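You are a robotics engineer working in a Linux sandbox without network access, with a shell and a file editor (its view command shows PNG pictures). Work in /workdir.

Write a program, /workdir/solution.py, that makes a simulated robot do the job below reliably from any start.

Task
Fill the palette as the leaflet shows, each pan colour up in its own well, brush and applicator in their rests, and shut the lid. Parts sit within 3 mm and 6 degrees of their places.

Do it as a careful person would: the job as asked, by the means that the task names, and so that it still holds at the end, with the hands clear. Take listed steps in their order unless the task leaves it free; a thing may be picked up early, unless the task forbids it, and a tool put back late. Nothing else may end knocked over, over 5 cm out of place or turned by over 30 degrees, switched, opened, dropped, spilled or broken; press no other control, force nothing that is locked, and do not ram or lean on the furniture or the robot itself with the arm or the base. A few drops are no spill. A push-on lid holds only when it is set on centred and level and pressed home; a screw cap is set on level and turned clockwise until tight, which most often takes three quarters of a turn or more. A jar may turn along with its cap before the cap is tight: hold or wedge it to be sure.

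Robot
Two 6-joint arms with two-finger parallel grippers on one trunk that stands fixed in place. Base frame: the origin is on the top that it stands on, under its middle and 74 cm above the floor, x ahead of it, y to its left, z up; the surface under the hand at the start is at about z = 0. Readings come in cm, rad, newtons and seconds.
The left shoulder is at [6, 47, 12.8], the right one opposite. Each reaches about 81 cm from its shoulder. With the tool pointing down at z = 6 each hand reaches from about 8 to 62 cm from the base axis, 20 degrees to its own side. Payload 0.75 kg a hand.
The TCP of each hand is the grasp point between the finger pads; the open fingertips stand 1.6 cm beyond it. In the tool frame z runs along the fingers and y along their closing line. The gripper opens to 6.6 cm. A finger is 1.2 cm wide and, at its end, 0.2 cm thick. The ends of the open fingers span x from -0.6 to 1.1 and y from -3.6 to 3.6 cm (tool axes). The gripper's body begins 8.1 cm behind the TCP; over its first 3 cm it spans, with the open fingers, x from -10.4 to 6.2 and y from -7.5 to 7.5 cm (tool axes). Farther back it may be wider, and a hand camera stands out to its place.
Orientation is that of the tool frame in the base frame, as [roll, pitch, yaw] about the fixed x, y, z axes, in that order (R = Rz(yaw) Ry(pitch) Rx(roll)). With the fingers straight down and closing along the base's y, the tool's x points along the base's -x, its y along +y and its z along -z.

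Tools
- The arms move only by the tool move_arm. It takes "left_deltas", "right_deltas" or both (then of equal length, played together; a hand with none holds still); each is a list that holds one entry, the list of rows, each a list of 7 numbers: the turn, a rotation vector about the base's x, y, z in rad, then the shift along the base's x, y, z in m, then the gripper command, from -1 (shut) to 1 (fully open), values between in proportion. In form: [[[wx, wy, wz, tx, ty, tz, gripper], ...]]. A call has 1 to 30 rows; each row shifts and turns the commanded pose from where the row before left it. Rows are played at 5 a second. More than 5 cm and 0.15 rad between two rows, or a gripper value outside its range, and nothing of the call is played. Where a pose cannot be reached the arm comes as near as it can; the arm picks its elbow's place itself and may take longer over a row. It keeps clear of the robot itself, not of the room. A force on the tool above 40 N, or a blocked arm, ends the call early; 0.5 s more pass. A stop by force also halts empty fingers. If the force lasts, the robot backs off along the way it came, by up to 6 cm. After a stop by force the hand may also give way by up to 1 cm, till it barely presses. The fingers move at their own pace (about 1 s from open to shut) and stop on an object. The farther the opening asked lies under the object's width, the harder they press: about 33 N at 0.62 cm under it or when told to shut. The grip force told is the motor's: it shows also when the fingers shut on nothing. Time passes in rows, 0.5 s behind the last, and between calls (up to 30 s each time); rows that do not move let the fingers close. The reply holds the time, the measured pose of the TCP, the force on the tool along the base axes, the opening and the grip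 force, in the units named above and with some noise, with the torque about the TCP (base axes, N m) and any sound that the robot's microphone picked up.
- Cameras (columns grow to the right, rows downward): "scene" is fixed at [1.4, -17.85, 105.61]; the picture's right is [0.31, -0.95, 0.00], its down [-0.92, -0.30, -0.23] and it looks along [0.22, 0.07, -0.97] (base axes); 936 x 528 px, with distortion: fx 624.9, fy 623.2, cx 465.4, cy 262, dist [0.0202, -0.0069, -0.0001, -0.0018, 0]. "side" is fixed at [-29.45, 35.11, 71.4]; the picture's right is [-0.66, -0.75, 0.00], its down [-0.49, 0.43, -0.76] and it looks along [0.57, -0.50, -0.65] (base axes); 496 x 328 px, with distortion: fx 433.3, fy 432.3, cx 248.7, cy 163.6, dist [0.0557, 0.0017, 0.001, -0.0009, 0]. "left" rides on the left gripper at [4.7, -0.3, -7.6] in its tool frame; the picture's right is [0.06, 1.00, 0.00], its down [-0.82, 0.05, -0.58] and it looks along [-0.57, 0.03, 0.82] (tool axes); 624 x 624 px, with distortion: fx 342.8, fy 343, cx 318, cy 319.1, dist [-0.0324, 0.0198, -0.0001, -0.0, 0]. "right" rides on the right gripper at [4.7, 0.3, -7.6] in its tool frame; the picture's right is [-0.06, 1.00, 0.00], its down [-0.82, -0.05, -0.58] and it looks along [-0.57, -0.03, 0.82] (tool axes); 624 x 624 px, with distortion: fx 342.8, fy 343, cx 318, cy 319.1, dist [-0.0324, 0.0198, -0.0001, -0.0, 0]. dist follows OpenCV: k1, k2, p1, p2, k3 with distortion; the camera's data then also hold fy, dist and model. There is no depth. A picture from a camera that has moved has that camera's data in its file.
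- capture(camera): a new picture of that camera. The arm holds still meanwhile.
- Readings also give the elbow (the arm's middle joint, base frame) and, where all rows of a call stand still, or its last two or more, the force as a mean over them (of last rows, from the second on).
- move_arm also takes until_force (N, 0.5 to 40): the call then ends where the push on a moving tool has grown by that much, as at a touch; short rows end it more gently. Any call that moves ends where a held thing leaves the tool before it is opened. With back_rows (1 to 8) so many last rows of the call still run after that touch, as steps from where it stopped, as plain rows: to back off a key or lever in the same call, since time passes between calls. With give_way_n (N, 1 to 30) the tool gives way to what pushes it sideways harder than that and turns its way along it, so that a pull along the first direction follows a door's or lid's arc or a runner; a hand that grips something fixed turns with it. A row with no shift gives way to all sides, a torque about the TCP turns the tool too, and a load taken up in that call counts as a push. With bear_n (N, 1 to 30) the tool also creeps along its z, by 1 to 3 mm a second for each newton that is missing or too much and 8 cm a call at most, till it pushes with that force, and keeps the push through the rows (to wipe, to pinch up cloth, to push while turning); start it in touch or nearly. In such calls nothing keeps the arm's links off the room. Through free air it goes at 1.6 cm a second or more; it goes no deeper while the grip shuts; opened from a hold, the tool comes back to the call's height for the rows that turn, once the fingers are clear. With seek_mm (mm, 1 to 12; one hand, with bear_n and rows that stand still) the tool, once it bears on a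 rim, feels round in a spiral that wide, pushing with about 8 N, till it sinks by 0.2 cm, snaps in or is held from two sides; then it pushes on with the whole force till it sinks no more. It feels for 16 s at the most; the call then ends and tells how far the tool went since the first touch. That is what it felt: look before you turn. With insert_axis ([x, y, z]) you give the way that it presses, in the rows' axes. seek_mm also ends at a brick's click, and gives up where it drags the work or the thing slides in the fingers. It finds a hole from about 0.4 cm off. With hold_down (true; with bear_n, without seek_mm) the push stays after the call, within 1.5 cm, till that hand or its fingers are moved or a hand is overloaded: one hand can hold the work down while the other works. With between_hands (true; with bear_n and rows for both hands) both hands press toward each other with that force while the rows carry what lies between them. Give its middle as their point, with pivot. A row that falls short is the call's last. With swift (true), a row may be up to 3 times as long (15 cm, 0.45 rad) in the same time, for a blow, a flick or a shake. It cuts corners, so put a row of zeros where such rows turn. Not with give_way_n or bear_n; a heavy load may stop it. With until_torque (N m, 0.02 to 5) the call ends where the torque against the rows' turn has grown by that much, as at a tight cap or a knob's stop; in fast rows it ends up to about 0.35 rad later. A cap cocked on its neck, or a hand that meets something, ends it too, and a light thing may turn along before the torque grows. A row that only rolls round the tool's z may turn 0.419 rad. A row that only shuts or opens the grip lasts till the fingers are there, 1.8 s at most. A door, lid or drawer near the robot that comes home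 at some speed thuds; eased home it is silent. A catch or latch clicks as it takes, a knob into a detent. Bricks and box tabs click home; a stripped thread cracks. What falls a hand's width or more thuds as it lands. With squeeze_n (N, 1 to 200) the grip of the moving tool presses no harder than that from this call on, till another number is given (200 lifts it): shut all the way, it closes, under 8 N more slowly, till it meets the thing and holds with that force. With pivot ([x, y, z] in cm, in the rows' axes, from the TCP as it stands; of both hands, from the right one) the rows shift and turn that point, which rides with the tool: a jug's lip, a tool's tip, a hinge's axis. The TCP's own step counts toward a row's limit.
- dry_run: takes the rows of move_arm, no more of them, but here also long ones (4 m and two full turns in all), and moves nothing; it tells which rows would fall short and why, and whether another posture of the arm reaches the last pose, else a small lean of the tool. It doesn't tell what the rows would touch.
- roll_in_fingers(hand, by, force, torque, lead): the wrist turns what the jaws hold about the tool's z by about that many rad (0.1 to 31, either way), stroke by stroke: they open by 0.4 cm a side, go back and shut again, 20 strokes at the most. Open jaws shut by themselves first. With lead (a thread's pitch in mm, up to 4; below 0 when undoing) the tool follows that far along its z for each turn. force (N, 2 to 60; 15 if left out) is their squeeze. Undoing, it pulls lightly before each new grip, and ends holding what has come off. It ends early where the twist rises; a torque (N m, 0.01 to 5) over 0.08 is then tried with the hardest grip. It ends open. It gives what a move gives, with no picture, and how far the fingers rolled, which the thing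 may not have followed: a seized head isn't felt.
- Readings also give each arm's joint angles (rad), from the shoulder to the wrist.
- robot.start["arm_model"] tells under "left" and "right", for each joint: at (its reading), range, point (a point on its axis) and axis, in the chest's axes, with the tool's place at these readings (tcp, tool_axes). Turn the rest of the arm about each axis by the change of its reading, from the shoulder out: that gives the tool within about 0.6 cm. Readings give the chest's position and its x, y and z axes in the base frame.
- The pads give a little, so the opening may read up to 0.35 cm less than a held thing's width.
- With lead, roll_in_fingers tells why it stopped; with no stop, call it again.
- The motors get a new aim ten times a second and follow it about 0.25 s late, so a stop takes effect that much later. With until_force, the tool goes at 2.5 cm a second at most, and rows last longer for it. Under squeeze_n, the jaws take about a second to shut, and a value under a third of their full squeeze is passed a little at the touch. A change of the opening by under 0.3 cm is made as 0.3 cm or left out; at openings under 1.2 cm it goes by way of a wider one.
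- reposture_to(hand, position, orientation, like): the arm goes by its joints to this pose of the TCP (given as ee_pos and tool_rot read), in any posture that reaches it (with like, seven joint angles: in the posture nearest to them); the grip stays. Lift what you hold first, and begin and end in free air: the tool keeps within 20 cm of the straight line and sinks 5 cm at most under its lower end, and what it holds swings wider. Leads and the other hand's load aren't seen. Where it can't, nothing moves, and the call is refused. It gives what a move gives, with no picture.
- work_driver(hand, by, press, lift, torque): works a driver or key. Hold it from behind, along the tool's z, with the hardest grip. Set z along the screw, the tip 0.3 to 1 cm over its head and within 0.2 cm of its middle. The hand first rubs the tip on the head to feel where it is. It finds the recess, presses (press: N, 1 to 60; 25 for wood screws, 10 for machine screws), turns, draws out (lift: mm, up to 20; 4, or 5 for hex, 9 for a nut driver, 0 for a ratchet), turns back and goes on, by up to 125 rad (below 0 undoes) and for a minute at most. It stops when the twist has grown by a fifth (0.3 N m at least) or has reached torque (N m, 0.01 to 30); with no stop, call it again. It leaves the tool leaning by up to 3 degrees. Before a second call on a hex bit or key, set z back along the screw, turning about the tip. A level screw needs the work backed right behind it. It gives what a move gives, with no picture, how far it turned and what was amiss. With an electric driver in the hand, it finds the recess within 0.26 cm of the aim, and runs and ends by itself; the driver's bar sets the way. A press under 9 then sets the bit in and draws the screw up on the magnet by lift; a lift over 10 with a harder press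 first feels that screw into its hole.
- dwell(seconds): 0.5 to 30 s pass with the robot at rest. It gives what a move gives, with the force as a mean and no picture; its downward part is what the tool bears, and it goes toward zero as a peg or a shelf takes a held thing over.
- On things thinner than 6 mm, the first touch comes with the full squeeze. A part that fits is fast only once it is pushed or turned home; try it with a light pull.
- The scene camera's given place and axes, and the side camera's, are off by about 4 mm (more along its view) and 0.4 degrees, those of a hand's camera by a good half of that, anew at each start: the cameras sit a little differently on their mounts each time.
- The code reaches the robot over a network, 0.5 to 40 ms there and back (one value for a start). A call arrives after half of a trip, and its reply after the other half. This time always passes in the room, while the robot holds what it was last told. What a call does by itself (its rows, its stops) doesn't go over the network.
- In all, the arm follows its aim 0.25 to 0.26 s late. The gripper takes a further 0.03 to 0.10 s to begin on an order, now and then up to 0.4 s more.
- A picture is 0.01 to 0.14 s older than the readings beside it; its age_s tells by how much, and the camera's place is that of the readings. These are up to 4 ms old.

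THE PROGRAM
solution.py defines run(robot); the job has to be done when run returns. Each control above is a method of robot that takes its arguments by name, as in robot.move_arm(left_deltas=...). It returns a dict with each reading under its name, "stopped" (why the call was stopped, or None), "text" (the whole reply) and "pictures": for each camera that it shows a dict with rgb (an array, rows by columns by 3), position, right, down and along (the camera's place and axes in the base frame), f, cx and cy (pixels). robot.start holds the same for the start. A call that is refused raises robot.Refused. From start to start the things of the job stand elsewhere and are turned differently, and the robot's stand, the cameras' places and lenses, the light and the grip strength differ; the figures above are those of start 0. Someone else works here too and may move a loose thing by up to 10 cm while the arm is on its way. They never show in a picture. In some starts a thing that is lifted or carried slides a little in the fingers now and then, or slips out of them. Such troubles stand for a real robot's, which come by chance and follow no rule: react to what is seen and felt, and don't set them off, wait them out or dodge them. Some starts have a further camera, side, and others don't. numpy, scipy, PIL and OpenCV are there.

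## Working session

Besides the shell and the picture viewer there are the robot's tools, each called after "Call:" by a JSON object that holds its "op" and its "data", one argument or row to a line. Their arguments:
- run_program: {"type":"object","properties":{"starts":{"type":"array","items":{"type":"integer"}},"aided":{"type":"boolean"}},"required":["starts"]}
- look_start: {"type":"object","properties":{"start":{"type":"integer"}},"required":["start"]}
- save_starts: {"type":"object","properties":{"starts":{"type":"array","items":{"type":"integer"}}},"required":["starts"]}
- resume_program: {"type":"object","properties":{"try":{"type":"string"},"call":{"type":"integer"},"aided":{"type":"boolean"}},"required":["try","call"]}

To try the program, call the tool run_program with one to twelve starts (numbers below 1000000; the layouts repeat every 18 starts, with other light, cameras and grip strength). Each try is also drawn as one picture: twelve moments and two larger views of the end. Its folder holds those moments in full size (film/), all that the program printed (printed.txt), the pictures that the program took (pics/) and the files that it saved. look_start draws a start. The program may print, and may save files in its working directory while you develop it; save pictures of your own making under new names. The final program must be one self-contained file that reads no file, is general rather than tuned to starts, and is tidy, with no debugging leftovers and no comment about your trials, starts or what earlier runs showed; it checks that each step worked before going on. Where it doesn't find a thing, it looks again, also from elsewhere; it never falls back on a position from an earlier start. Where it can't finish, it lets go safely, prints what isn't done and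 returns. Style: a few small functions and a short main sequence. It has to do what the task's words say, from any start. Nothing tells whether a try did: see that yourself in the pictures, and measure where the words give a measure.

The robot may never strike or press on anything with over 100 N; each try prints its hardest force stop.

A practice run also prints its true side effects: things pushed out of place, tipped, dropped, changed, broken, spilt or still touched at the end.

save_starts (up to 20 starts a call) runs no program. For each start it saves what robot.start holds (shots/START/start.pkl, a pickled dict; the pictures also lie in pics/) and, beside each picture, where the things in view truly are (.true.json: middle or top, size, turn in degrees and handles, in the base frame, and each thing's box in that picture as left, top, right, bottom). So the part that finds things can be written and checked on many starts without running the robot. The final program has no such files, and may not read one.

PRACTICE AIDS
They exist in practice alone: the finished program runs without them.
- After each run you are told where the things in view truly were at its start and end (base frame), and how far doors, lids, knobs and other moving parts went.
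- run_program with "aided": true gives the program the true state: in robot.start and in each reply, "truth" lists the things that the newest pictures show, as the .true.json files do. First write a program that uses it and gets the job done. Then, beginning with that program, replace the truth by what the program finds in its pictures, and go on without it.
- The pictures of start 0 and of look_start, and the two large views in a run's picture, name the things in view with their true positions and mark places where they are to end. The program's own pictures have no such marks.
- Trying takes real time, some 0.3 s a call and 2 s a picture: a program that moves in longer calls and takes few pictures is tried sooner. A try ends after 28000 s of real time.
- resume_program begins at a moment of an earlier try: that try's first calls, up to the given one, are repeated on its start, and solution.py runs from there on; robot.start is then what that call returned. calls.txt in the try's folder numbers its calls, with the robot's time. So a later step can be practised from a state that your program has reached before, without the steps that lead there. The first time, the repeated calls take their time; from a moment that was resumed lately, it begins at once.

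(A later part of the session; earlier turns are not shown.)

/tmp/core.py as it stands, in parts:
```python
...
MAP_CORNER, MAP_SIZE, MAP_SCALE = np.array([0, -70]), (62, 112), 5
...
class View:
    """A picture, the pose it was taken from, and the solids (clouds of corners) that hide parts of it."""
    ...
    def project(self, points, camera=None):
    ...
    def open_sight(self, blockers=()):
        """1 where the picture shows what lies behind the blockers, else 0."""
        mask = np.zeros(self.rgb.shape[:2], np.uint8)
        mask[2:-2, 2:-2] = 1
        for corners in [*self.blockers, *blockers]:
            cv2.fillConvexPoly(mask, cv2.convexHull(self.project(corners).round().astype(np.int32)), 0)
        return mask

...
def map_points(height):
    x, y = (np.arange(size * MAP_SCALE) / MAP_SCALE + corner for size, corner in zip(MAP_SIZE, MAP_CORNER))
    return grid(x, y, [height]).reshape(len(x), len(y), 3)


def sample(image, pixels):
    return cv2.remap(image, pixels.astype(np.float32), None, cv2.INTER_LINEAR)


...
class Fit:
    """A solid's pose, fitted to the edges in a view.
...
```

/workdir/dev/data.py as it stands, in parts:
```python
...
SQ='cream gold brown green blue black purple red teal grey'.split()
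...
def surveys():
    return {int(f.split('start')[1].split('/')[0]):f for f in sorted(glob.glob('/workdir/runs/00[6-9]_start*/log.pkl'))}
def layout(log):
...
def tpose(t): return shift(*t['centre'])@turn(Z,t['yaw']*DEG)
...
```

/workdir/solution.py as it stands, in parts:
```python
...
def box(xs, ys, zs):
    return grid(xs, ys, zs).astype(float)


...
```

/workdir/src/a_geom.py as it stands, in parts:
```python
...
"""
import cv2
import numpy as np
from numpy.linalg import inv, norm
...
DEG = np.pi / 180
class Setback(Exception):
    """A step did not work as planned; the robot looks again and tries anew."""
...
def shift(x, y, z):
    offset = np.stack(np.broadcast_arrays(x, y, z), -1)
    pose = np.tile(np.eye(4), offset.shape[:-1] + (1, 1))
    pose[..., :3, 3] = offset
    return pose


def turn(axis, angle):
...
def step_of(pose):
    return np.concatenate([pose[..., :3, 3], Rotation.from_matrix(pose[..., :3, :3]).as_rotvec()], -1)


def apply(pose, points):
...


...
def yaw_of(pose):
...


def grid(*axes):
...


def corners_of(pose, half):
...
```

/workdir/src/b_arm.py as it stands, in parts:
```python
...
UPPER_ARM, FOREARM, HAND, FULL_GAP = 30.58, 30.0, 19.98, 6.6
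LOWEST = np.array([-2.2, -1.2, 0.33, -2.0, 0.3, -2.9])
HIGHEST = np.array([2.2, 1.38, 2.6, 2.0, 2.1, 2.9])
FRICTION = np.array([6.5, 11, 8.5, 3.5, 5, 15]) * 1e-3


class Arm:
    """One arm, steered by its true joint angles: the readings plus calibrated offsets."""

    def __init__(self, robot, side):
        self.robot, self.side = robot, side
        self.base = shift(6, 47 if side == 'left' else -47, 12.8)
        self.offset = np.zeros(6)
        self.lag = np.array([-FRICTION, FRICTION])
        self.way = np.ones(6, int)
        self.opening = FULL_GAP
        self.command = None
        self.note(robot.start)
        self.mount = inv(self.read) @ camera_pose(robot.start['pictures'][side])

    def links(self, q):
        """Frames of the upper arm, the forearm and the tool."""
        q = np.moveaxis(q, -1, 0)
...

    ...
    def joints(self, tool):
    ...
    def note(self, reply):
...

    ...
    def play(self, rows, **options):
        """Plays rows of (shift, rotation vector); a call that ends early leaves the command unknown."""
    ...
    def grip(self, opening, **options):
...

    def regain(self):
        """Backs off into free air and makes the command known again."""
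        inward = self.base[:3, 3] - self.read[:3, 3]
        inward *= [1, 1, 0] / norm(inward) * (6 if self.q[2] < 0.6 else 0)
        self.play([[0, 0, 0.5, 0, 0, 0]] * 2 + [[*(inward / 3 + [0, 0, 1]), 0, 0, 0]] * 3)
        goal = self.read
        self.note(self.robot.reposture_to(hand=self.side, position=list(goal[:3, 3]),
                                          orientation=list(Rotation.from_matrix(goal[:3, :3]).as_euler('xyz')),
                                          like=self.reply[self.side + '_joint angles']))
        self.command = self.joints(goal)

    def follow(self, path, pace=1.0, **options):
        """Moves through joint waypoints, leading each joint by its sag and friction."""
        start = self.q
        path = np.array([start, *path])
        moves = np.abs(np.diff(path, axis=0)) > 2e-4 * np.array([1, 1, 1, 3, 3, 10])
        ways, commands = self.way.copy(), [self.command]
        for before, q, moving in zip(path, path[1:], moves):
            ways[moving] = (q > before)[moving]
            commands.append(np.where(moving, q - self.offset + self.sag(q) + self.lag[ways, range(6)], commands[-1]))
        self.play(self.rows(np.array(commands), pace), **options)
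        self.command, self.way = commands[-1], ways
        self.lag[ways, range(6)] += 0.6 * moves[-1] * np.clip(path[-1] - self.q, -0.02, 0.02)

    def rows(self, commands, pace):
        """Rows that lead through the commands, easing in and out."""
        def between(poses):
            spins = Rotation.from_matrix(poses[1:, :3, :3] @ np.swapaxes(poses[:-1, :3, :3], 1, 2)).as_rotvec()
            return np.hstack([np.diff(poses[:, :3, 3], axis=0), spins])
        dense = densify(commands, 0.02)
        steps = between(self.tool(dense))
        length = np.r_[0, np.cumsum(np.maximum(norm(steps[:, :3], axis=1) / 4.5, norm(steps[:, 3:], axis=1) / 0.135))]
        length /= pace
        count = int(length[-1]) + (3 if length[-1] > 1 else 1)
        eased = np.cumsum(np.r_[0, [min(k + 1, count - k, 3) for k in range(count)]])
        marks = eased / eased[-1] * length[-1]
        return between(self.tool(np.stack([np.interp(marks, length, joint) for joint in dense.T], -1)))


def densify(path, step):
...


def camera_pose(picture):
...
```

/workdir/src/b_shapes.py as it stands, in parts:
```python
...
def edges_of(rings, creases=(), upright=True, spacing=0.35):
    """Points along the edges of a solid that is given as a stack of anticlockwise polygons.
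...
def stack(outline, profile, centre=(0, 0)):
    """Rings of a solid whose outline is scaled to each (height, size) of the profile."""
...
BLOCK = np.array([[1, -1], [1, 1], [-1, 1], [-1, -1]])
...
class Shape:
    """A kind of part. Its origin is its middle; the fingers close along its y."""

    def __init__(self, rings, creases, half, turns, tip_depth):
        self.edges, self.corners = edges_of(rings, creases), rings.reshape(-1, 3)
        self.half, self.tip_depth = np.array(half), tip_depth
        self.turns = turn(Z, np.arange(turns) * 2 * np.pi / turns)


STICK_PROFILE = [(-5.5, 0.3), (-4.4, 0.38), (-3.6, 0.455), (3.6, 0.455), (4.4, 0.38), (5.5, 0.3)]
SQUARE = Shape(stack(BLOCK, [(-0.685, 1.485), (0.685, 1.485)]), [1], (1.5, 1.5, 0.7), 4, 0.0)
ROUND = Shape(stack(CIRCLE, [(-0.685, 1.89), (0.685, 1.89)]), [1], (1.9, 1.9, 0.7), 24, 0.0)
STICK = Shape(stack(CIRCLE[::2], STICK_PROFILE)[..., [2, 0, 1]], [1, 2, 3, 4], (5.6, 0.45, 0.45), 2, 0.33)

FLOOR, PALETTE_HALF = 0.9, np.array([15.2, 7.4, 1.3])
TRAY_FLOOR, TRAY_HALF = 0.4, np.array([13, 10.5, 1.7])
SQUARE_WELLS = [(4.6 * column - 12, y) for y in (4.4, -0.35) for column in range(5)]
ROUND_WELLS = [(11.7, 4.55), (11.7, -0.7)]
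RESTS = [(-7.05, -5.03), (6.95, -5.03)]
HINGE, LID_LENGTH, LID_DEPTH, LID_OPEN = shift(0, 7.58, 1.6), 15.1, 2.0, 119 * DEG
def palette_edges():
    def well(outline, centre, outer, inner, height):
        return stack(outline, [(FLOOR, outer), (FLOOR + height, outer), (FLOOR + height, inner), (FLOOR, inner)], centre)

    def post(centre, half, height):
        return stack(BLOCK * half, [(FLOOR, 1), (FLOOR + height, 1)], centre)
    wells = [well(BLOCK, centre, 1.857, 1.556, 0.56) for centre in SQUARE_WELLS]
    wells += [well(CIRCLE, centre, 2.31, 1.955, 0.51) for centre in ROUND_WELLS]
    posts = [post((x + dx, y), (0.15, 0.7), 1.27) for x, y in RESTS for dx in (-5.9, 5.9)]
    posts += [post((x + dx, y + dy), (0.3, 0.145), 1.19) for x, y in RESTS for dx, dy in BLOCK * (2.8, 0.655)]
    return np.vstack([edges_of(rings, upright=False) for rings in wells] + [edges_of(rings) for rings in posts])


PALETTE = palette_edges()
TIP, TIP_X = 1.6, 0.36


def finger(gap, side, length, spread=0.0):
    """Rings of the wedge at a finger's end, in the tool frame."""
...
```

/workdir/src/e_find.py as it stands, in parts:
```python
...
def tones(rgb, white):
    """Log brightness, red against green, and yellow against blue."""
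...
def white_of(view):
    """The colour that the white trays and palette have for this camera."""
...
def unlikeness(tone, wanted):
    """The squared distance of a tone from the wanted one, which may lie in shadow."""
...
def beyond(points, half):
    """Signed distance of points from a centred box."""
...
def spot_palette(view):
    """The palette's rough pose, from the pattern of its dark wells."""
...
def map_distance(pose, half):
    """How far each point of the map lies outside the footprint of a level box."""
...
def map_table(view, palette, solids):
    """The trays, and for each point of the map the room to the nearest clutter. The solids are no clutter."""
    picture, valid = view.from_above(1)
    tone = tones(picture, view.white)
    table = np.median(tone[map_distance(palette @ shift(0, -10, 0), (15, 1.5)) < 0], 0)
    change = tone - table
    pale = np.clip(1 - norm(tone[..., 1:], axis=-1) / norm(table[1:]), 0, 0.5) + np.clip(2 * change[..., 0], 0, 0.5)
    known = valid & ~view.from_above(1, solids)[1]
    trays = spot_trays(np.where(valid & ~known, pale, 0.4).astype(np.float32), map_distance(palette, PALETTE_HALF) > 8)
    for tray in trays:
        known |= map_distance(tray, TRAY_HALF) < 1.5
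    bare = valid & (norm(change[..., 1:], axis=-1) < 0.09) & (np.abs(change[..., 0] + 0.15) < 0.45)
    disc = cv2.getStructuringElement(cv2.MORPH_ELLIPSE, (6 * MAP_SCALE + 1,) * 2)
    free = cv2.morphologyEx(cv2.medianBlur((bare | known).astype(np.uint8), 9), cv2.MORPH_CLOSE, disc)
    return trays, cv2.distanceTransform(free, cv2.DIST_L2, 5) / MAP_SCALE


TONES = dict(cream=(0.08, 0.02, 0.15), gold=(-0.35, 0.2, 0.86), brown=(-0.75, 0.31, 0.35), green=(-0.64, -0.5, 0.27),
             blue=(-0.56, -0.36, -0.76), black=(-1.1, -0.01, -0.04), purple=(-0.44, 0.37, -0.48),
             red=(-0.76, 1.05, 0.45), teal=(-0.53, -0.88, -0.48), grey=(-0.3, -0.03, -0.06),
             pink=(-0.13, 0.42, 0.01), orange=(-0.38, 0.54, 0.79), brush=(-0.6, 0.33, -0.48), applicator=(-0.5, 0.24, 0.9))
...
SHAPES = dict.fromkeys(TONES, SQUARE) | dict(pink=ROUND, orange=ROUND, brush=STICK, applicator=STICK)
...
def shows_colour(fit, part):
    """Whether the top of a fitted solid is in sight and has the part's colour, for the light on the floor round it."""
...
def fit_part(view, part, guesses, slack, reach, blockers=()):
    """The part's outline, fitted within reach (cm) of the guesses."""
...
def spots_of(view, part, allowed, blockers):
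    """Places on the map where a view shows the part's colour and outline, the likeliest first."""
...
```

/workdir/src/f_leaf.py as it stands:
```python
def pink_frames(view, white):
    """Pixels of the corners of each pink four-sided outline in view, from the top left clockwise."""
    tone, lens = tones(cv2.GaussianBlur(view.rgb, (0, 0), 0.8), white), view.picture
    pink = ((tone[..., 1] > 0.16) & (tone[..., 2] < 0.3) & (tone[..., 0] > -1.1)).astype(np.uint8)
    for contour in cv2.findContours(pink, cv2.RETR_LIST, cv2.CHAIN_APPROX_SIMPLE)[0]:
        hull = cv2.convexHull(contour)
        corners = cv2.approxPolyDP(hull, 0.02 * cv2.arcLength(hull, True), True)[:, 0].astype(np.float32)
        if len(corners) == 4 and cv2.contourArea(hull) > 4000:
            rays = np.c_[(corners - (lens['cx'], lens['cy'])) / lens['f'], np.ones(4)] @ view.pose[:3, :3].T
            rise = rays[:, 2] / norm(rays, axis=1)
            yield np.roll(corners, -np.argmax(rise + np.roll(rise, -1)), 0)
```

```bash
cd /workdir; python - <<'E'
s=open('src/b_arm.py').read()
s=s.replace('''FRICTION = np.array([6.5, 11, 8.5, 3.5, 5, 15]) * 1e-3
''','''FRICTION = np.array([6.5, 11, 8.5, 3.5, 5, 15]) * 1e-3
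RAISE, FOLD = np.array([0, -1, 0, 0, 1, 0]), np.array([0, -0.5, 1, 0, -0.5, 0])
DOWN = turn(Y, np.pi)
ASIDE = dict(left=shift(28, 50, 28) @ DOWN, right=shift(24, -64, 28) @ turn(Z, -0.7) @ DOWN)
''')
s=s.replace('''        self.command = None
        self.note(robot.start)
        self.mount = inv(self.read) @ camera_pose(robot.start['pictures'][side])
''','''        self.command = self.white = self.part = self.hold = None
        self.note(robot.start)
        self.mount = self.told_mount = inv(self.read) @ camera_pose(robot.start['pictures'][side])
        self.aside = self.joints(ASIDE[side])
''')
a=s.index('    def regain'); b=s.index('    def follow')
s=s[:a]+'''    def regain(self):
        """Backs off into free air and makes the command known again."""
        if self.read[2, 3] < 15:
            with suppress(Setback):
                self.play([[0, 0, 0.5, 0, 0, 0]] * 3 + [[*-1.5 * self.read[:3, 2], 0, 0, 0]] * 3)
        q = self.joints(self.read)
        q = q + 0.03 * RAISE + max(0.5 - q[2], 0) * FOLD
        goal = self.tool(q)
        self.note(self.robot.reposture_to(hand=self.side, position=list(goal[:3, 3]),
                                          orientation=list(Rotation.from_matrix(goal[:3, :3]).as_euler('xyz')),
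                                          like=self.reply[self.side + '_joint angles']))
        self.command = q

'''+s[b:]
a=s.index('    def rows(')
s=s[:a]+'''    def reach(self, tools, pace=0.4):
        """Moves slowly through tool poses that lie close together."""
        self.follow(self.joints(np.reshape(tools, (-1, 4, 4))), pace)

    def look(self):
        picture = self.robot.capture(camera=self.side)['pictures'][self.side]
        self.read = camera_pose(picture) @ inv(self.told_mount)
        fingers = [apply(self.tool(), finger(self.gap, side, 8.3, 0.13).reshape(-1, 3)) for side in (-1, 1)]
        return View(picture, self.tool() @ self.mount, fingers, self.white)

'''+s[a:]
open('src/b_arm.py','w').write(s)

s=open('src/a_geom.py').read()
s=s.replace("import cv2\n","from contextlib import suppress\n\nimport cv2\n")
open('src/a_geom.py','w').write(s)

s=open('src/b_shapes.py').read()
s=s.replace("PALETTE = palette_edges()\n","PALETTE = palette_edges()\nTRAY = edges_of(stack(BLOCK * TRAY_HALF[:2], [(1.55, 1), (1.7, 1)]), spacing=0.7)\n")
open('src/b_shapes.py','w').write(s)

s=open('src/e_find.py').read()
s=s.replace('''    tone = tones(picture, view.white)
    for _ in range(3):''','''    light = cv2.morphologyEx((picture / view.white).max(-1), cv2.MORPH_CLOSE, np.ones((5 * MAP_SCALE,) * 2))
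    tone = tones(picture, view.white * np.maximum(light, 0.4)[..., None])
    for _ in range(3):''')
s=s.rstrip('\n')+'''


def lid_angle_in(view, palette):
    """The angle at which the lid's pink walls explain most of the picture beside the palette's own pink rim."""
    tone = tones(view.rgb, view.white)
    rim = [corners_of(palette @ shift(*middle * PALETTE_HALF), PALETTE_HALF * (1 - middle ** 2) + 0.6)
           for middle in np.array([[1, 0, 0], [-1, 0, 0], [0, 1, 0], [0, -1, 0]])]
    evidence = np.where((tone[..., 1] > 0.25) & (np.abs(tone[..., 2]) < 0.25), 1., -1.) * view.open_sight(rim)
    depths = np.linspace(0.3, LID_DEPTH - 0.3, 6)
    walls = np.vstack([grid(np.arange(-15, 15, 0.2), [-LID_LENGTH], depths), grid([-15.1, 15.1], np.arange(-15, 0, 0.2), depths)])
    angles = np.arange(0, 126) * DEG
    pixels = view.project(apply(palette @ HINGE @ turn(X, -angles), walls))
    return angles[sample(evidence, pixels).sum(1).argmax()]


'''
open('src/e_find.py','w').write(s)

s=open('src/f_leaf.py').read().rstrip('\n')+'''


def read_leaflet(view):
    """The leaflet's pose and the place in the palette that it shows for each part, or None."""
    frame = np.float32([[-1, 1], [1, 1], [1, -1], [-1, -1]] * PALETTE_HALF[:2])
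    for corners in pink_frames(view):
        drawing = cv2.getPerspectiveTransform(frame, corners)

        def colour_at(places, half):
            patch = np.array(places)[:, None] + grid(*[np.linspace(-1, 1, 9)] * 2) * half
            return np.median(sample(view.rgb, cv2.perspectiveTransform(patch, drawing)), 1)
        paper = colour_at([(0, -3.2)], (12, 0.3))
        homes, doubt = {}, 0
        for shape, places in ((SQUARE, SQUARE_WELLS), (ROUND, ROUND_WELLS), (STICK, RESTS)):
            names = [name for name in TONES if SHAPES[name] is shape]
            tone = tones(colour_at(places, 0.6 * shape.half[:2]), paper)
            mismatch = np.array([unlikeness(tone, TONES[name]) for name in names])
            for row, column in zip(*linear_sum_assignment(mismatch)):
                homes[names[row]] = shift(*places[column], FLOOR + shape.seat)
                doubt = max(doubt, mismatch[row, column])
        if doubt < 9:
            def upright(pose):
                return shift(*pose[:3]) @ turn(Z, pose[3]) @ turn(X, pose[4])
            printed = np.c_[frame * LEAFLET_SCALE, np.zeros(4)]
            facing = np.arctan2(view.pose[1, 2], view.pose[0, 2]) - np.pi / 2
            fit = least_squares(lambda pose: (view.project(apply(upright(pose), printed)) - corners).ravel(),
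                                [*(view.pose[:3, 3] + 35 * view.pose[:3, 2]), facing, 1])
            view.doubt = doubt, fit.cost
            return upright(fit.x), homes


'''
s=s.replace("def pink_frames(view, white):","LEAFLET_SCALE = 1.14\n\n\ndef pink_frames(view):").replace("0.8), white)","0.8), view.white)")
open('src/f_leaf.py','w').write(s)

s=open('src/b_shapes.py').read()
s=s.replace('''    """A kind of part. Its origin is its middle; the fingers close along its y."""

    def __init__(self, rings, creases, half, turns, tip_depth):
        self.edges, self.corners = edges_of(rings, creases), rings.reshape(-1, 3)
        self.half, self.tip_depth = np.array(half), tip_depth
        self.turns = turn(Z, np.arange(turns) * 2 * np.pi / turns)
''','''    """A kind of part. Its origin is its middle; the fingers close along its y.

    turns is its symmetry, seat its height over the floor where it belongs, tip_depth how far the fingertips
    reach below its middle, and twist how far from square they may close on it.
    """

    def __init__(self, rings, creases, half, turns, seat, tip_depth=0.0, twist=0.0):
        self.edges, self.half = edges_of(rings, creases), np.array(half)
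        self.seat, self.tip_depth, self.twists = seat, tip_depth, np.unique([-twist, 0, twist])
        self.turns = turn(Z, np.arange(turns) * 2 * np.pi / turns)
''').replace("(1.5, 1.5, 0.7), 4, 0.0)","(1.5, 1.5, 0.7), 4, 0.7, twist=15 * DEG)").replace("(1.9, 1.9, 0.7), 24, 0.0)","(1.9, 1.9, 0.7), 24, 0.7)").replace("(5.6, 0.45, 0.45), 2, 0.33)","(5.6, 0.45, 0.45), 2, 1.05, 0.33)")
open('src/b_shapes.py','w').write(s)
E
cat > src/g_bench.py <<'E'
# ---------------------------------------------------------------- what is known of the table

CLUTTER_HEIGHT = 7


class Part:
    """pose is None while it is not known where the part lies; hint is where to look for it first."""

    def __init__(self, name):
        self.name, self.shape = name, SHAPES[name]
        self.pose = self.hint = self.home = None
        self.seated, self.setbacks = False, 0

    def lose(self, hint):
        self.pose, self.hint, self.seated = None, hint[:2, 3], False


class Bench:
    """The arms, the poses of the things on the table, and a map of the room that other clutter leaves."""

    def __init__(self, robot):
        self.robot, self.arms = robot, [Arm(robot, 'left'), Arm(robot, 'right')]
        self.parts = [Part(name) for name in TONES]
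        self.palette = self.leaflet = self.room = self.scene = None
        self.lid_angle = LID_OPEN
        self.trays, self.cradles = [], []

    def lid(self):
        pose = self.palette @ HINGE @ turn(X, -self.lid_angle)
        return pose @ shift(0, -7.7, LID_DEPTH / 2), np.array([15.3, 7.8, LID_DEPTH / 2])

    def cards(self):
        return [] if self.leaflet is None else [(self.leaflet @ shift(0, -3.5, -3), np.array([21.5, 15.5, 3]))]

    def floor_at(self, pose):
        floors = [(self.palette, PALETTE_HALF, FLOOR + WALL)] + [(tray, TRAY_HALF, TRAY_FLOOR) for tray in self.trays]
        return max(height * (beyond((inv(floor) @ pose)[:2, 3], half[:2]) < 0) for floor, half, height in floors)

    def move_palette(self, pose):
        self.palette = pose
        for part in self.parts:
            if part.seated:
                part.pose = pose @ part.home

    def tall_things(self, floor):
        """Boxes (pose, half size) round the table up to a height, the robot's pole and feet, the leaflet and the lid."""
        return [(shift(30, 0, floor - 5), (90, 120, 5)), (shift(1, 0, 0), (5, 5, 8)), (shift(-4, 0, 0), (8, 3, 60)),
                (shift(6, 47, 0), (9, 9, 7)), (shift(6, -47, 0), (9, 9, 7)), *self.cards(), self.lid()]

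    def obstacles(self, without):
        things = self.tall_things(-0.3) + [(self.palette, PALETTE_HALF)]
        for tray in self.trays:
            for side in (-1, 1):
                things += [(tray @ shift(side * (TRAY_HALF[0] - 0.2), 0, 0), TRAY_HALF * (0, 1, 1) + (0.2, 0, 0)),
                           (tray @ shift(0, side * (TRAY_HALF[1] - 0.2), 0), TRAY_HALF * (1, 0, 1) + (0, 0.2, 0))]
        things += [(pose @ shift(side * 4.3, 0, -0.4), (1.8, 0.8, 0.7)) for pose in self.cradles for side in (-1, 1)]
        return things + [(part.pose, part.shape.half) for part in self.parts if part is not without and part.pose is not None]

    def room_at(self, points):
        cells = np.clip(((points[..., :2] - MAP_CORNER) * MAP_SCALE).astype(int), 0, np.array(self.room.shape) - 1)
        return self.room[cells[..., 0], cells[..., 1]]


E
cat > src/h_plan.py <<'E'
# ---------------------------------------------------------------- planning

TILTS = np.arange(-40, 51, 10) * DEG
RELAY_COST, PLAY, HOVER = 3.0, 0.9, 1.5


def skin(*spans):
    """Points about 2 cm apart on the surface of a box."""
    points = grid(*(np.linspace(low, high, int((high - low) / 2.2) + 2) for low, high in spans))
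    return points[np.isclose(points[..., None], spans).any((1, 2))]


BODY = np.vstack([skin((-3, 3), (-7.5, 7.5), (-10, -8.1)), skin((-3, 3), (-3, 3), (-22, -12)),
                  skin((-11, -5), (-2.1, 2.1), (-13.5, -9.6)), skin((4.2, 6.2), (-1, 1), (-9.4, -7.3))])
LIMB = grid([0], [0], np.arange(9, 31, 3))


def tightness(bench, arm, q, gap, obstacles, loose=False):
    """How near the arm and its load come to things: 1 where just a margin is left. Loose fingers get a wide one."""
    fingers = np.vstack([finger(gap, side, back, 0.13 * (back > 3))[0]
                         for side in (-1, 1) for back in (0, 0.7, 1.5, 3, 4.5, 6.5)])
    load = apply(arm.hold, skin(*np.outer(arm.part.shape.half, (-1, 1)))) if loose and arm.part else np.zeros((0, 3))
    hand = np.vstack([fingers, BODY, load])
    upper, fore, tool = arm.links(q)
    points = np.concatenate([apply(tool, hand), apply(fore, LIMB), apply(upper, LIMB[2:])], -2)
    limbs = np.arange(points.shape[-2]) >= len(hand)
    margin = np.full(len(limbs), 1.2)
    if not loose:
        margin[:len(fingers)] = 0.15 + 0.13 * (TIP - fingers[:, 2])

    def strain(distance):
        return (margin / np.maximum(distance - 4 * limbs, 0.01)).max(-1) ** 2
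    total = strain(np.maximum(bench.room_at(points), points[..., 2] - CLUTTER_HEIGHT))
    x, y, z = np.moveaxis(points, -1, 0).astype(np.float32)
    for pose, half in obstacles:
        (cx, cy, cz), (dx, dy, dz), reach = pose[:3, 3], np.abs(pose[:3, :3]) @ half, np.float32(4 + 4 * limbs)
        near = (z < cz + dz + reach) & (np.abs(x - cx) < dx + reach) & (np.abs(y - cy) < dy + reach)
        if near.any():
            distance = np.full(near.shape, 99.)
            distance[near] = beyond(apply(inv(pose), points[near]), half)
            total += strain(distance)
    return total


def joint_room(q):
    return np.minimum(q - LOWEST, HIGHEST - q).min(-1)


def effort(bench, arm, paths, gap, obstacles, loose=False):
    """The cost of each path of tool poses (..., waypoint, 4, 4): infinite if out of reach or too tight."""
    q = arm.joints(paths)
    room = joint_room(q).min(-1)
    cost = np.full(room.shape, np.inf)
    tight = tightness(bench, arm, q[room > 0], gap, obstacles, loose).max(-1)
    cost[room > 0] = np.where(tight < 1.6, 3 * tight, np.inf)
    return cost + np.exp(-10 * np.maximum(room, 0))


def grasps(shape):
    """The tool's pose in a part's frame for each of the tilts, with the fingertips' lowest corner at the same depth."""
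    tips = shift(0.3 * np.tan(TILTS), 0, 0.5 * np.abs(np.sin(TILTS)) - shape.tip_depth)
    return tips @ turn(Y, np.pi - TILTS) @ shift(-TIP_X, 0, -TIP)


def approach(tool):
    """The way to a grasp: along the tool to just above it, then straight down."""
    near = shift(0, 0, HOVER) @ tool
    return np.stack([near @ shift(0, 0, -6), near @ shift(0, 0, -3), near, tool], -3)


def handling(bench, part, poses):
    """The cost, for each arm, pose and tilt, of taking or leaving the part."""
    awkward = (TILTS / (25 * DEG)) ** 2 * np.where(TILTS > 0, 1, 0.7)
    paths, gap = approach(poses[..., None, :, :] @ grasps(part.shape)), 2 * part.shape.half[1] + PLAY
    return awkward + np.array([effort(bench, arm, paths, gap, bench.obstacles(part)) for arm in bench.arms])


def free_spots(bench, part, arms):
    """Poses (spot, heading) on the bare table near these arms, and which of them have room for the part."""
    spots = grid(np.arange(8, 52, 2.), np.arange(-50, 31, 2.), [part.shape.half[2]])
    poses = shift(*spots.T)[:, None] @ turn(Z, np.arange(12) * 30 * DEG)
    rim = apply(poses, grid(np.linspace(-1, 1, 5), [-1, 1], [0]) * part.shape.half)
    room = bench.room_at(rim)
    for pose, half in bench.obstacles(part)[1:] + [(tray, TRAY_HALF) for tray in bench.trays]:
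        room = np.minimum(room, beyond(apply(inv(pose), rim), half))
    free = room.min(-1) > 1.8
    stretch = sum((norm(spots[:, :2] - arm.base[:2, 3], axis=1) - 35) ** 2 for arm in arms)
    nearest = np.argsort(np.where(free.any(1), stretch, np.inf))[:60:2]
    return poses[nearest], free[nearest]


class Move:
    """The cheapest next move for a part: arm, start, grasp and goal, its cost, and whether the goal is its home.

    Where no arm can bring it home in one go, it is left on the table where an arm can take it on from.
    start is a turn in the part's frame; the goal is in the palette's frame if it is the home.
    """

    def __init__(self, bench, part):
        shape, homes = part.shape, part.home @ part.shape.turns
        starts = (shape.turns[:, None] @ turn(Z, shape.twists)).reshape(-1, 4, 4)
        take = np.full((2, len(starts), len(TILTS)), np.inf)
        for who, arm in enumerate(bench.arms):
            if arm.part is part:
                take[who, 0, np.abs(TILTS - np.arctan2(arm.hold[2, 0], -arm.hold[2, 2])).argmin()] = 0
        if not np.isfinite(take).any():
            take = handling(bench, part, part.pose @ starts) + np.tile(8 * np.abs(shape.twists), len(shape.turns))[:, None]
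        give = handling(bench, part, bench.palette @ homes)
        direct = take.min(1) + give.min(1)
        who, tilt = np.unravel_index(direct.argmin(), direct.shape)
        self.cost, self.goal, self.home = direct.min(), homes[give[who, :, tilt].argmin()], True
        if self.cost > RELAY_COST + take.min() + give.min() + 1:
            poses, free = free_spots(bench, part, [bench.arms[costs.min((1, 2)).argmin()] for costs in (take, give)])
            stop = np.where(free[..., None], handling(bench, part, poses), np.inf)
            onward = (stop + give.min(1)[:, None, None]).min((0, 3))
            period = 12 // min(12, len(shape.turns))
            onward = np.tile(onward.reshape(len(poses), -1, period).min(1), 12 // period)
            relay = RELAY_COST + take.min(1)[:, None, None] + stop + onward[..., None]
            if relay.min() < self.cost:
                who, spot, heading, tilt = np.unravel_index(relay.argmin(), relay.shape)
                self.cost, self.goal, self.home = relay.min(), poses[spot, heading], False
        self.arm, self.start, self.grasp = bench.arms[who], starts[take[who, :, tilt].argmin()], grasps(shape)[tilt]


E
cat > src/i_move.py <<'E'
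# ---------------------------------------------------------------- moving and looking

def travel(bench, arm, goal):
    """Brings an arm through free air to joint angles, over or round what is in the way; the other one waits aside."""
    for other in bench.arms:
        if other is not arm and goal is not arm.aside and np.abs(other.q - other.aside).max() > 0.15:
            travel(bench, other, other.aside)
    obstacles = bench.tall_things(3)

    def strain(*path):
        return tightness(bench, arm, densify(np.array(path), 0.04), max(arm.gap, arm.opening), obstacles, True)

    def exits(q):
        backed = arm.joints(arm.tool(q) @ shift(0, 0, [-5, -10]))
        vias = [q + rise * RAISE for rise in (0, 0.12, 0.25, 0.4, 0.6)] + [*backed, *(backed + 0.25 * RAISE)]
        vias = [via for via in vias if joint_room(via) >= min(0, joint_room(q))]
        return [(via, 2 * norm(via - q) + 20 * (strain(q, via).max() - strain(q, q).max())) for via in vias]
    start, best = arm.q, (np.inf, None)
    for cost, out, back in sorted(((a + b, out, back) for out, a in exits(start) for back, b in exits(goal)),
                                  key=lambda way: way[0]):
        if cost < best[0]:
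            best = min(best, (cost + 6 * strain(out, back).max(), [out, back, goal]), key=lambda way: way[0])
    if strain(start, *best[1]).max() > 3 + 2 * max(strain(start, start).max(), strain(goal, goal).max()):
        raise Setback(f'no free way was found for the {arm.side} arm')
    arm.follow(best[1])


def look_at(bench, points, arms, height, seen=()):
    """Takes an arm's camera to where it sees the points clear of the lid, away from the postures already used."""
    leans = np.concatenate([turn(Z, way) @ turn(Y, [15 * DEG, 30 * DEG]) @ turn(Z, -way) for way in np.arange(8) * 45 * DEG])
    leans = np.concatenate([[np.eye(4)], leans])[:, None]
    tools = shift(*np.mean(points, 0)) @ leans @ turn(Z, np.arange(12) * 30 * DEG) @ shift(-2, 0, height) @ DOWN
    tools = tools.reshape(-1, 4, 4)
    lid, half = bench.lid()
    costs = []
    for arm in arms:
        eyes = (tools @ arm.mount)[:, None, None, :3, 3]
        rays = points[:, None] + np.linspace(0.03, 1, 30)[:, None] * (eyes - points[:, None])
        hidden = (beyond(apply(inv(lid), rays), half) < 0.8).any(-1).mean(-1)
        q = arm.joints(tools)
        costs.append(effort(bench, arm, tools[:, None], FULL_GAP, bench.tall_things(3), True) + 8 * hidden
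                     + 10 * (1 + tools[:, 2, 2]) + 0.2 * norm(q - arm.q, axis=1)
                     + sum(4 * np.exp(-norm(tools[:, :3, :3] - before[:3, :3], axis=(1, 2)) ** 2) for before in seen))
    who, best = np.unravel_index(np.argmin(costs), np.shape(costs))
    if not np.isfinite(costs[who][best]):
        raise Setback('no arm can look there')
    arm = arms[who]
    if not arm.part:
        arm.opening = FULL_GAP
    travel(bench, arm, arm.joints(tools[best]))
    return arm, arm.look()


def survey(bench):
    """Takes both arms aside and finds the palette, its lid, the trays and the clutter in the scene camera."""
    for arm in bench.arms:
        if arm.command is None:
            arm.regain()
        if bench.room is None:
            arm.follow([arm.q + 0.1 * RAISE, arm.aside])
        elif np.abs(arm.q - arm.aside).max() > 0.15:
            travel(bench, arm, arm.aside)
    picture = bench.robot.capture(camera='scene')['pictures']['scene']
    view = bench.scene = View(picture, camera_pose(picture))
    view.white = white_of(view)
    score, palette = spot_palette(view)
    if score < 0.08:
        raise Setback('the palette was not seen')
    if bench.palette is None or not close(palette, bench.palette, 2.5, 5 * DEG):
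        bench.move_palette(palette)
    angle = lid_angle_in(view, palette)
    if abs(angle - bench.lid_angle) > 7 * DEG:
        bench.lid_angle = angle
    lid, half = bench.lid()
    trays, bench.room = map_table(view, palette, [corners_of(palette, PALETTE_HALF + 1.5), corners_of(lid, half + 1.5)])
    bench.trays = [next((old for old in bench.trays if norm((old - tray)[:2, 3]) < 2.5), tray) for tray in trays]


def close(pose, other, distance, angle):
    step = step_of(inv(other) @ pose)
    return norm(step[:3]) < distance and norm(step[3:]) < angle


def fit_palette(bench, view, rough, blockers=()):
    """The palette's pose in a view; a rough search also tries it turned, and a well further each way."""
    guesses, distance = [np.eye(4)], view.pose[2, 3]
    if rough:
        guesses += [*turn(Z, np.array([-6, -3, 3, 6]) * DEG), *shift([-4.6, 4.6, 0, 0], [0, 0, -4.75, 4.75], 0)]
    filled = [corners_of(part.pose, part.shape.half + 0.05) for part in bench.parts if part.seated]
    reach = (0.7 + 0.09 * distance if rough else 0.4) * view.picture['f'] / distance
    fit = Fit(view, PALETTE, bench.palette @ guesses, [2, 2, 1, 0.07, 0.07, 0.07] if rough else [0.3, 0.3, 0.3, 0.01, 0.01, 0.02],
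              int(reach), True, filled + list(blockers))
    bench.last_fit = fit
    if fit.support < 0.6 or fit.count < 60:
        raise Setback('the palette was not where it was expected')
    return fit.pose


def wells_of(bench):
    return apply(bench.palette, np.c_[SQUARE_WELLS + ROUND_WELLS + RESTS, np.full(14, FLOOR + WALL)])


def find_mount(arm, view):
    """Corrects the camera's place on the hand by the outline of the open fingers."""
    edges = np.vstack([edges_of(finger(arm.gap, side, 3.1), spacing=0.1) for side in (-1, 1)])
    depths = np.arange(-0.45, 0.61, 0.15)
    fit = Fit(View(view.picture, arm.told_mount), edges[edges[:, 0, 2] > TIP - 3], shift(-0.42 * depths, 0, depths),
              [0.2, 0.2, 0.2, 0.004, 0.004, 0.004], 20, True)
    return fit.support, inv(fit.pose) @ arm.told_mount


def calibrate(bench):
    """Finds each arm's joint offsets, camera mount and white from views of the palette in several postures."""
    sightings = []
    for who, arm in enumerate(bench.arms):
        views, mounts = [], []
        for height in (24, 18, 22):
            _, view = look_at(bench, wells_of(bench), [arm], height, [view.pose @ inv(arm.mount) for view in views])
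            sightings.append((who, arm.joints(arm.read), inv(view.pose) @ fit_palette(bench, view, True)))
            views.append(view)
            mounts.append(find_mount(arm, view))
        arm.mount = max(mounts, key=lambda mount: mount[0])[1]
        arm.white = np.median([white_of(view) for view in views], 0)

    def palette_at(unknowns):
        return shift(*unknowns[12:14], 0) @ turn(Z, unknowns[14])

    def errors(unknowns):
        offsets = unknowns[:12].reshape(2, 6)
        misses = [step_of(inv(palette_at(unknowns)) @ bench.arms[who].tool(q + offsets[who]) @ bench.arms[who].mount @ seen)
                  for who, q, seen in sightings]
        return np.r_[np.ravel(misses / np.array([0.1, 0.1, 0.1, 0.005, 0.005, 0.005])),
                     np.ravel(offsets / (np.array([0.4, 0.4, 0.5, 2, 2, 2]) * DEG))]
    fit = least_squares(errors, np.r_[np.zeros(12), bench.palette[:2, 3], yaw_of(bench.palette)], loss='soft_l1', f_scale=2)
    bench.last_fit = fit
    if np.abs(fit.fun).max() > 12:
        raise Setback('the views of the palette disagree')
    for arm, offset in zip(bench.arms, fit.x[:12].reshape(2, 6)):
        arm.offset = offset
    bench.move_palette(palette_at(fit.x))


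def study_leaflet(bench):
    """Looks ahead with the right hand's camera, in one direction after another, until the leaflet is read."""
    arm = bench.arms[1]
    for x, y, heading, rise in ((22, -17, 5, 50), (18, -20, 25, 55), (20, -22, -15, 55), (26, -17, 5, 65), (20, -30, 45, 55)):
        travel(bench, arm, arm.joints(shift(x, y, 36) @ turn(Z, heading * DEG) @ turn(Y, -rise * DEG) @ DOWN))
        reading = read_leaflet(arm.look())
        if reading:
            bench.leaflet, homes = reading
            for part in bench.parts:
                part.home = homes[part.name]
            return
    raise Setback('the leaflet could not be read')


def find_parts(bench, view):
    """Looks in a hand's view for all parts whose place is unknown, and corrects the trays that it shows."""
    for index, tray in enumerate(bench.trays):
        fit = Fit(view, TRAY, tray @ turn(Z, np.array([0, -2, 2]) * DEG), [1, 1, 0.1, 0.003, 0.003, 0.05], 25)
        if fit.support > 0.75 and fit.count > 90 and norm((view.pose - tray)[:2, 3]) < 22:
            bench.trays[index] = fit.pose
    allowed = (bench.room > 0) & (map_distance(view.pose @ shift(0, -8, 25), (0, 0)) < 20)
    for part in bench.parts:
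        if part.pose is not None:
            allowed &= map_distance(part.pose, part.shape.half) > 0.3
    for part in bench.parts:
        if part.pose is None and all(arm.part is not part for arm in bench.arms):
            part.pose = find_part(bench, view, part, allowed)


def find_part(bench, view, part, allowed):
    yaws = {SQUARE: np.arange(0, 90, 10), ROUND: np.zeros(1), STICK: np.arange(-6, 7, 3)}[part.shape] * DEG
    for spot in spots_of(view, part, allowed, [corners_of(*card) for card in bench.cards()]):
        floor = bench.floor_at(spot)
        cradled = part.shape is STICK and floor == TRAY_FLOOR
        guess = spot @ shift(0, 0, floor + (part.shape.seat if cradled else part.shape.half[2]))
        fit = fit_part(view, part, guess @ turn(Z, yaws), [1, 1, 0.05, 0.01, 0.01, 0.15], 1.0)
        if fit.support > 0.75 and shows_colour(fit, part):
            bench.cradles += [fit.pose] * cradled
            return fit.pose


def search(bench, part):
    """Looks for a part: where it was last, where the scene shows its colour, on the trays, then all over the table."""
    cards = [corners_of(*card) for card in bench.cards()]
    places = [] if part.hint is None else [part.hint]
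    spots = [spot[:2, 3] for spot in spots_of(bench.scene, part, bench.room > 0, cards)]
    places += spots[:1] + [tray[:2, 3] for tray in bench.trays] + spots[1:]
    places += [place for place in grid([15., 30, 43], np.arange(-52., 30, 16)) if bench.room_at(place) > 0]
    seen = []
    for place in places:
        with suppress(Setback):
            arm, view = look_at(bench, np.array([[*place, 1]]), bench.arms, 20, seen[-1:])
            seen.append(arm.tool())
            find_parts(bench, view)
        if part.pose is not None:
            return
    raise Setback(f'the {part.name} was not found')


E
cat > src/j_work.py <<'E'
# ---------------------------------------------------------------- handling

SQUEEZE, GATE = 15, 0.8


def sight_part(arm, part, reach):
    """Corrects the pose of a part that lies before the fingers."""
    fit = fit_part(arm.look(), part, part.pose, [1, 1, 0.05, 0.01, 0.01, 0.1], reach)
    arm.last_fit = fit
    if fit.support < 0.6:
        part.lose(part.pose)
        raise Setback(f'the {part.name} was no longer where it had been')
    part.pose = fit.pose


def pick(bench, part, move):
    arm, width = move.arm, 2 * part.shape.half[1]

    def way():
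        return approach(part.pose @ move.start @ move.grasp)
    arm.opening = width + PLAY
    travel(bench, arm, arm.joints(way()[0]))
    sight_part(arm, part, 1.5)
    arm.reach(way()[1:3])
    sight_part(arm, part, 0.4)
    arm.reach(way()[2])
    arm.reach(way()[3], 0.15)
    arm.grip(0, squeeze_n=SQUEEZE)
    if abs(arm.gap - width + 0.1) > 0.35:
        arm.grip(width + PLAY)
        arm.reach(way()[2::-1])
        part.lose(part.pose)
        raise Setback(f'the fingers missed the {part.name}')
    path, depth = way(), (inv(arm.tool()) @ part.pose)[:3, 3] * (1, 0, 1)
    arm.part, arm.hold = part, shift(*depth) @ inv(shift(*move.grasp[:3, 3] * -1) @ move.grasp)
    part.pose, part.seated = None, False
    arm.reach(path[2::-1])


def sight_load(arm, view):
    """Corrects where the part sits between the fingers, and returns its corners."""
    part = arm.part
    if arm.gap < 2 * part.shape.half[1] - 0.5:
        raise Setback(f'the {part.name} is no longer in the hand')
    guesses = arm.tool() @ arm.hold @ turn(Y, np.array([0, -8, 8, -16, 16]) * DEG)
    fit = fit_part(view, part, guesses, [0.3, 0.03, 0.1, 0.005, 0.1, 0.005], 0.6)
    arm.last_fit = fit
    if fit.support > 0.6:
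        arm.hold = inv(arm.tool()) @ fit.pose
    return corners_of(arm.tool() @ arm.hold, part.shape.half + 0.15)


def put(bench, part, move):
    arm = move.arm

    def goal():
        return (bench.palette @ move.goal if move.home else move.goal) @ inv(arm.hold)

    def aim(rough=False):
        view = arm.look()
        load = sight_load(arm, view)
        if move.home:
            bench.move_palette(fit_palette(bench, view, rough, [load]))

    def miss():
        return np.abs(np.diff(apply(np.array([arm.tool(), goal()]) @ arm.hold, np.zeros((1, 3)))[:, 0], axis=0)[0])
    travel(bench, arm, arm.joints(approach(goal())[0]))
    aim(True)
    arm.reach(approach(goal())[1:3])
    if move.home:
        for _ in range(4):
            aim()
            if miss()[2] < GATE + 0.25 and miss()[:2].max() < 0.1:
                break
            arm.reach(shift(0, 0, GATE) @ goal(), 0.15)
    arm.reach(shift(0, 0, -0.1) @ goal(), 0.1)
    if miss()[2] > 0.35:
        arm.reach(approach(goal())[2::-1])
        raise Setback(f'the {part.name} did not go down into its place')
    way = approach(arm.tool())
    part.pose, arm.part = arm.tool() @ arm.hold, None
    arm.grip(2 * part.shape.half[1] + 0.6)
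    arm.reach(way[2::-1])
    if move.home:
        inspect(bench, arm.look(), [part])
        if not part.seated:
            raise Setback(f'the {part.name} does not sit in its place')


def inspect(bench, view, parts):
    """Checks that these parts sit in their places."""
    for part in parts:
        part.seated = True
    bench.move_palette(bench.palette)
    bench.move_palette(fit_palette(bench, view, False))
    for part in parts:
        fit = fit_part(view, part, part.pose, [0.5, 0.5, 0.02, 0.01, 0.01, 0.1], 0.5)
        bench.last_fit = fit
        if fit.support < 0.6 or not close(fit.pose, part.pose, 0.25, 4 * DEG):
            part.lose(part.pose)


def lid_contact(angle):
    """Where the shut fingertips are, in the palette's frame, when they touch the lid from outside at that angle."""
    if angle < 80 * DEG:
        return (HINGE @ turn(X, -angle) @ shift(0, -12.2, LID_DEPTH + 0.3 * np.sin(angle)))[1:3, 3]
    corner = HINGE @ turn(X, -angle) @ shift(0, -LID_LENGTH if angle > 90 * DEG else -12.2, LID_DEPTH)
    return np.array([corner[1, 3] + 0.9, 13.0])


def push_lid(bench, angle):
    """Pushes the lid from outside with the shut fingers until it stands at that angle."""
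    contacts = np.array([lid_contact(at) for at in np.linspace(bench.lid_angle, angle, 16)])
    away = np.array([np.sin(bench.lid_angle), max(np.cos(bench.lid_angle), 0)])
    start = contacts[0] + 2.2 * away
    end = contacts[-1] + (2 * np.sin(angle), 0.5)
    points = np.vstack([start + (0, 7), start, contacts, end, end + (0, 7)])
    stances = grid([0, -4, 4, -8, 8], np.arange(12) * 30 * DEG, np.array([0, -20, 20]) * DEG)
    along, yaw, tilt = stances.T[..., None]
    paths = bench.palette @ shift(along, *points.T) @ turn(Z, yaw) @ turn(Y, np.pi - tilt) @ shift(-TIP_X, 0, -TIP)
    things = bench.tall_things(2)
    costs = [effort(bench, arm, paths[:, ::2], 0, things[:-1]) + effort(bench, arm, paths[:, :2], 0, things[-1:])
             + np.abs(stances[:, 0]) / 4 + 4 * np.abs(stances[:, 2]) + np.abs(np.cos(stances[:, 1])) / 2 for arm in bench.arms]
    who, best = np.unravel_index(np.argmin(costs), np.shape(costs))
    if not np.isfinite(costs[who][best]):
        raise Setback('no arm reaches the lid')
    arm, path = bench.arms[who], paths[best]
    arm.opening = 0
    travel(bench, arm, arm.joints(path[0]))
    arm.reach(path[1])
    arm.reach(path[2:-3], 0.3)
    arm.reach(shift(0, 0, -0.4 * (angle == 0)) @ path[-3], 0.06)
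    height = (inv(bench.palette) @ arm.tool() @ shift(TIP_X, 0, TIP))[2, 3]
    bench.lid_angle = angle
    arm.reach(path[-2:])
    return height


E
cat > src/k_main.py <<'E'
# ---------------------------------------------------------------- the job

def next_move(bench):
    """The part to move next and how. Where the open lid leaves no room to work, it is first pushed more upright."""
    for arm in bench.arms:
        if arm.part:
            return arm.part, Move(bench, arm.part)
    waiting = sorted((part for part in bench.parts if not part.seated), key=lambda part: part.setbacks)
    for part in waiting:
        if part.pose is None:
            search(bench, part)
    moves = []
    for part in waiting:
        moves.append((part, Move(bench, part)))
        if moves[-1][1].cost < 9:
            return moves[-1]
    part, move = min(moves, key=lambda entry: entry[1].cost)
    now, costs = bench.lid_angle, {}
    for bench.lid_angle in np.arange(now - 10 * DEG, 84 * DEG, -10 * DEG):
        costs[bench.lid_angle] = sum(min(Move(bench, other).cost, 30) for other in waiting)
    bench.lid_angle = now
    if costs and min(costs.values()) < sum(min(move.cost, 30) for _, move in moves) - 2:
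        push_lid(bench, min(costs, key=costs.get))
        return next_move(bench)
    return part, move


def fill(bench):
    while not all(part.seated for part in bench.parts):
        part, move = next_move(bench)
        if not np.isfinite(move.cost):
            raise Setback(f'no way was found to take the {part.name} to its place')
        if not move.arm.part:
            pick(bench, part, move)
        put(bench, part, move)


def shut(bench):
    height = push_lid(bench, 0)
    survey(bench)
    if bench.lid_angle > 0 or height > 4.2:
        raise Setback('the lid is not shut')


def recover(bench):
    for arm in bench.arms:
        if arm.part and arm.gap < 2 * arm.part.shape.half[1] - 0.5:
            arm.part.lose(arm.tool())
            arm.part = None
    survey(bench)


def run(robot):
    bench = Bench(robot)
    steps = [calibrate, study_leaflet, fill, shut]
    for _ in range(8):
        try:
            recover(bench)
            while steps:
                steps[0](bench)
                steps.pop(0)
            return
        except (Setback, robot.Refused) as trouble:
            print(trouble)
    print('Not done:', [part.name for part in bench.parts if not part.seated])
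E
sed -i 's/^FLOOR, PALETTE_HALF = 0.9, /FLOOR, WALL, PALETTE_HALF = 0.9, 0.56, /; s/1.857, 1.556, 0.56)/1.857, 1.556, WALL)/' src/b_shapes.py
cat > dev/lay18.py <<'E'
from data import *
import json
def truth18(i):
    log=[dict(truth=json.load(open(f))['things']) for f in glob.glob(f'../shots/{i}/pics/*.true.json')]
    S=surveys()
    if i+18 in S: log+=pickle.load(open(S[i+18],'rb'))[0]
    lay=layout(log)
    extra={5:[(31.4,-41,1.1,-177),(31.6,8,1.1,-87),(45.2,-32.1,.7,-99),(30.9,20.4,1.1,-87),(40.6,8.5,1.1,-87),(42.3,-41.5,1.1,-117),(36.3,-38.5,1.1,-27),(39.9,20.9,1.1,-87),(31.3,14.2,1.1,-87),(41.3,-51.5,1.1,-91)]}
    if i in extra: lay.update({k:dict(centre=e[:3],yaw=e[3]) for k,e in zip(SQ,extra[i])})
    return lay
ORDER='cream gold brown green blue black purple red teal grey'.split()
HOMES={k:shift(*w,FLOOR+.7) for k,w in zip(ORDER+['pink','orange'],SQUARE_WELLS+ROUND_WELLS)}|{k:shift(*w,FLOOR+1.05) for k,w in zip(('brush','applicator'),RESTS)}
class Rb: start=pickle.load(open('../shots/0/start.pkl','rb'))
def bench18(i):
    lay=truth18(i); b=Bench(Rb); b.palette=tpose(lay['palette'])@shift(0,0,-1.2)
    for p in b.parts: p.pose=tpose(lay[p.name]); p.home=HOMES[p.name]
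    b.cradles=[p.pose for p in b.parts[-2:]]
    b.trays=[c@shift(0,9.45,-1.4)@turn(Z,np.pi/2) for c in b.cradles]
    y=lay['brush']['centre'][1]+44.5
    b.leaflet=shift(56.8,-14.5+y,16.3)@turn(Z,-np.pi/2)@turn(X,62*DEG)
    P=map_points(0)[...,:2]-[0,y]
    b.room=np.maximum(0,np.minimum.reduce([norm(P-[55,18],axis=-1)-8,norm(P-[56,-48],axis=-1)-9.5,beyond(P-[32,42],(12,11)),beyond(P-[30,-72],(16,12)),beyond(P-[60,-14.5],(11,21))]))
    return b
if __name__=='__main__':
  import time, core
  for i in map(int,sys.argv[1:]):
    b=bench18(i); o=[f'{i}:']; t=time.time()
    def fake(bench,a): o.append(f'LID{np.degrees(a):.0f}'); bench.lid_angle=a
    core.push_lid=fake
    for k in range(30):
        if all(p.seated for p in b.parts): break
        p,m=next_move(b)
        if not np.isfinite(m.cost): o.append('FAIL '+p.name); break
        o.append(f"{p.name[:3]}{m.arm.side[0].upper()}{np.degrees(np.arcsin(m.grasp[0,2])):.0f}"+(f"[{m.cost:.0f}]" if m.cost>4+3*(not m.home) else '')+('' if m.home else f">({m.goal[0,3]:.0f},{m.goal[1,3]:.0f})"))
        p.pose=b.palette@m.goal if m.home else m.goal; p.seated=m.home
    print(*o,f'{time.time()-t:.0f}s',flush=True)
E
(dev/pd lay18.py 0 3 5 9 11 > /tmp/o1 2>&1 &  dev/pd lay18.py 4 6 7 8 16 > /tmp/o2 2>&1; wait); cat /tmp/o1 /tmp/o2
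```

```text
0: creR-10 broR-10 greL0[8]>(14,16) greR20[4] blaR-10 purR0 redL20[5] teaL20[5] greR0 pinR-10 oraL30[7] bruR0 LID99 appR20[5] golL-10[10]>(10,12) golR-20[6] bluL-10[11]>(10,12) bluR-20[6] 89s
3: creR-10 broR-10 greL0 blaR0 purR0 redL10 teaL-10[8]>(8,22) teaL10 greR0 pinR-10 oraL20[5] bruR0 LID99 appR20[5] golL-20[12]>(8,14) golR-20[7] bluL-20[17]>(8,14) bluR-20[7] 63s
5: creR-20[4] golR-20 greL0>(18,-4) greR-10 bluL0>(18,-4) bluR-10 blaR-20[6] redL0>(18,-4) redR0 teaL-30[5] greR0 pinR-10 oraL20 bruR0 appR-20 LID89 purR-10 FAIL brown 23s
9: creR-10 golR-10 broR-10 greL0[8]>(14,10) greR-10 bluR-20[6] blaR0 purR-10 redL0>(14,10) redR10 teaL-30[5] greR0 pinR-10 oraL10 bruR0 appR20[4] 5s
11: creR-10 golL-30[5] greL-10 bluL-10 blaR-20[6] purR-10 redL-10 teaL0 greR0 pinR-10 oraL-10 bruR0 appL0 LID99 broR-20[7] 2s
4: creR-20 golR-20 broR20[6] greL0>(16,-4) greR-10 bluL0>(16,-4) bluR-10 blaR-10 purR0 redL0>(16,-4) redR0 teaR-30[5] greR0 pinR-10 oraL0>(16,-4) oraR-10 bruR0 appR-20 10s
6: creR20 broR-10 blaR0 purR0 redL10 teaL20[5] greR0 pinR-10 oraL30[8] bruR0 LID99 appR20[4] greL-10[11]>(10,14) greR-20[8] golL-10[12]>(10,14) golR-20[8] bluL-10[12]>(10,14) bluR-20[8] 115s
7: creR-10 golR-20[5] broR-10 greL-10[8]>(12,10) greR-10 bluR-30[8] blaR-20 purR0 redL-10[8]>(12,10) redR10 teaR30[7] greR0 pinR-10[4] oraL0[8]>(14,10) oraR-10[4] bruR0 appR20 13s
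8: creR-10 broR-10 blaR0 purR0 redL20[6] teaL0>(14,12) greL0[9]>(10,16) greR20[5] teaR10 greR0 pinR-10 oraL0[7]>(14,14) oraR10 bruR0 appR20[5] LID99 golR-20[8] bluL0[10]>(12,12) bluR-20[6] 101s
16: creR-10 golR-10 broR-10 greL30[6] bluL30[6] blaR0 redL20 teaL10 greR0 pinR-10 oraL10 bruR0 appL0 LID89 purR-10[4] 1s
```

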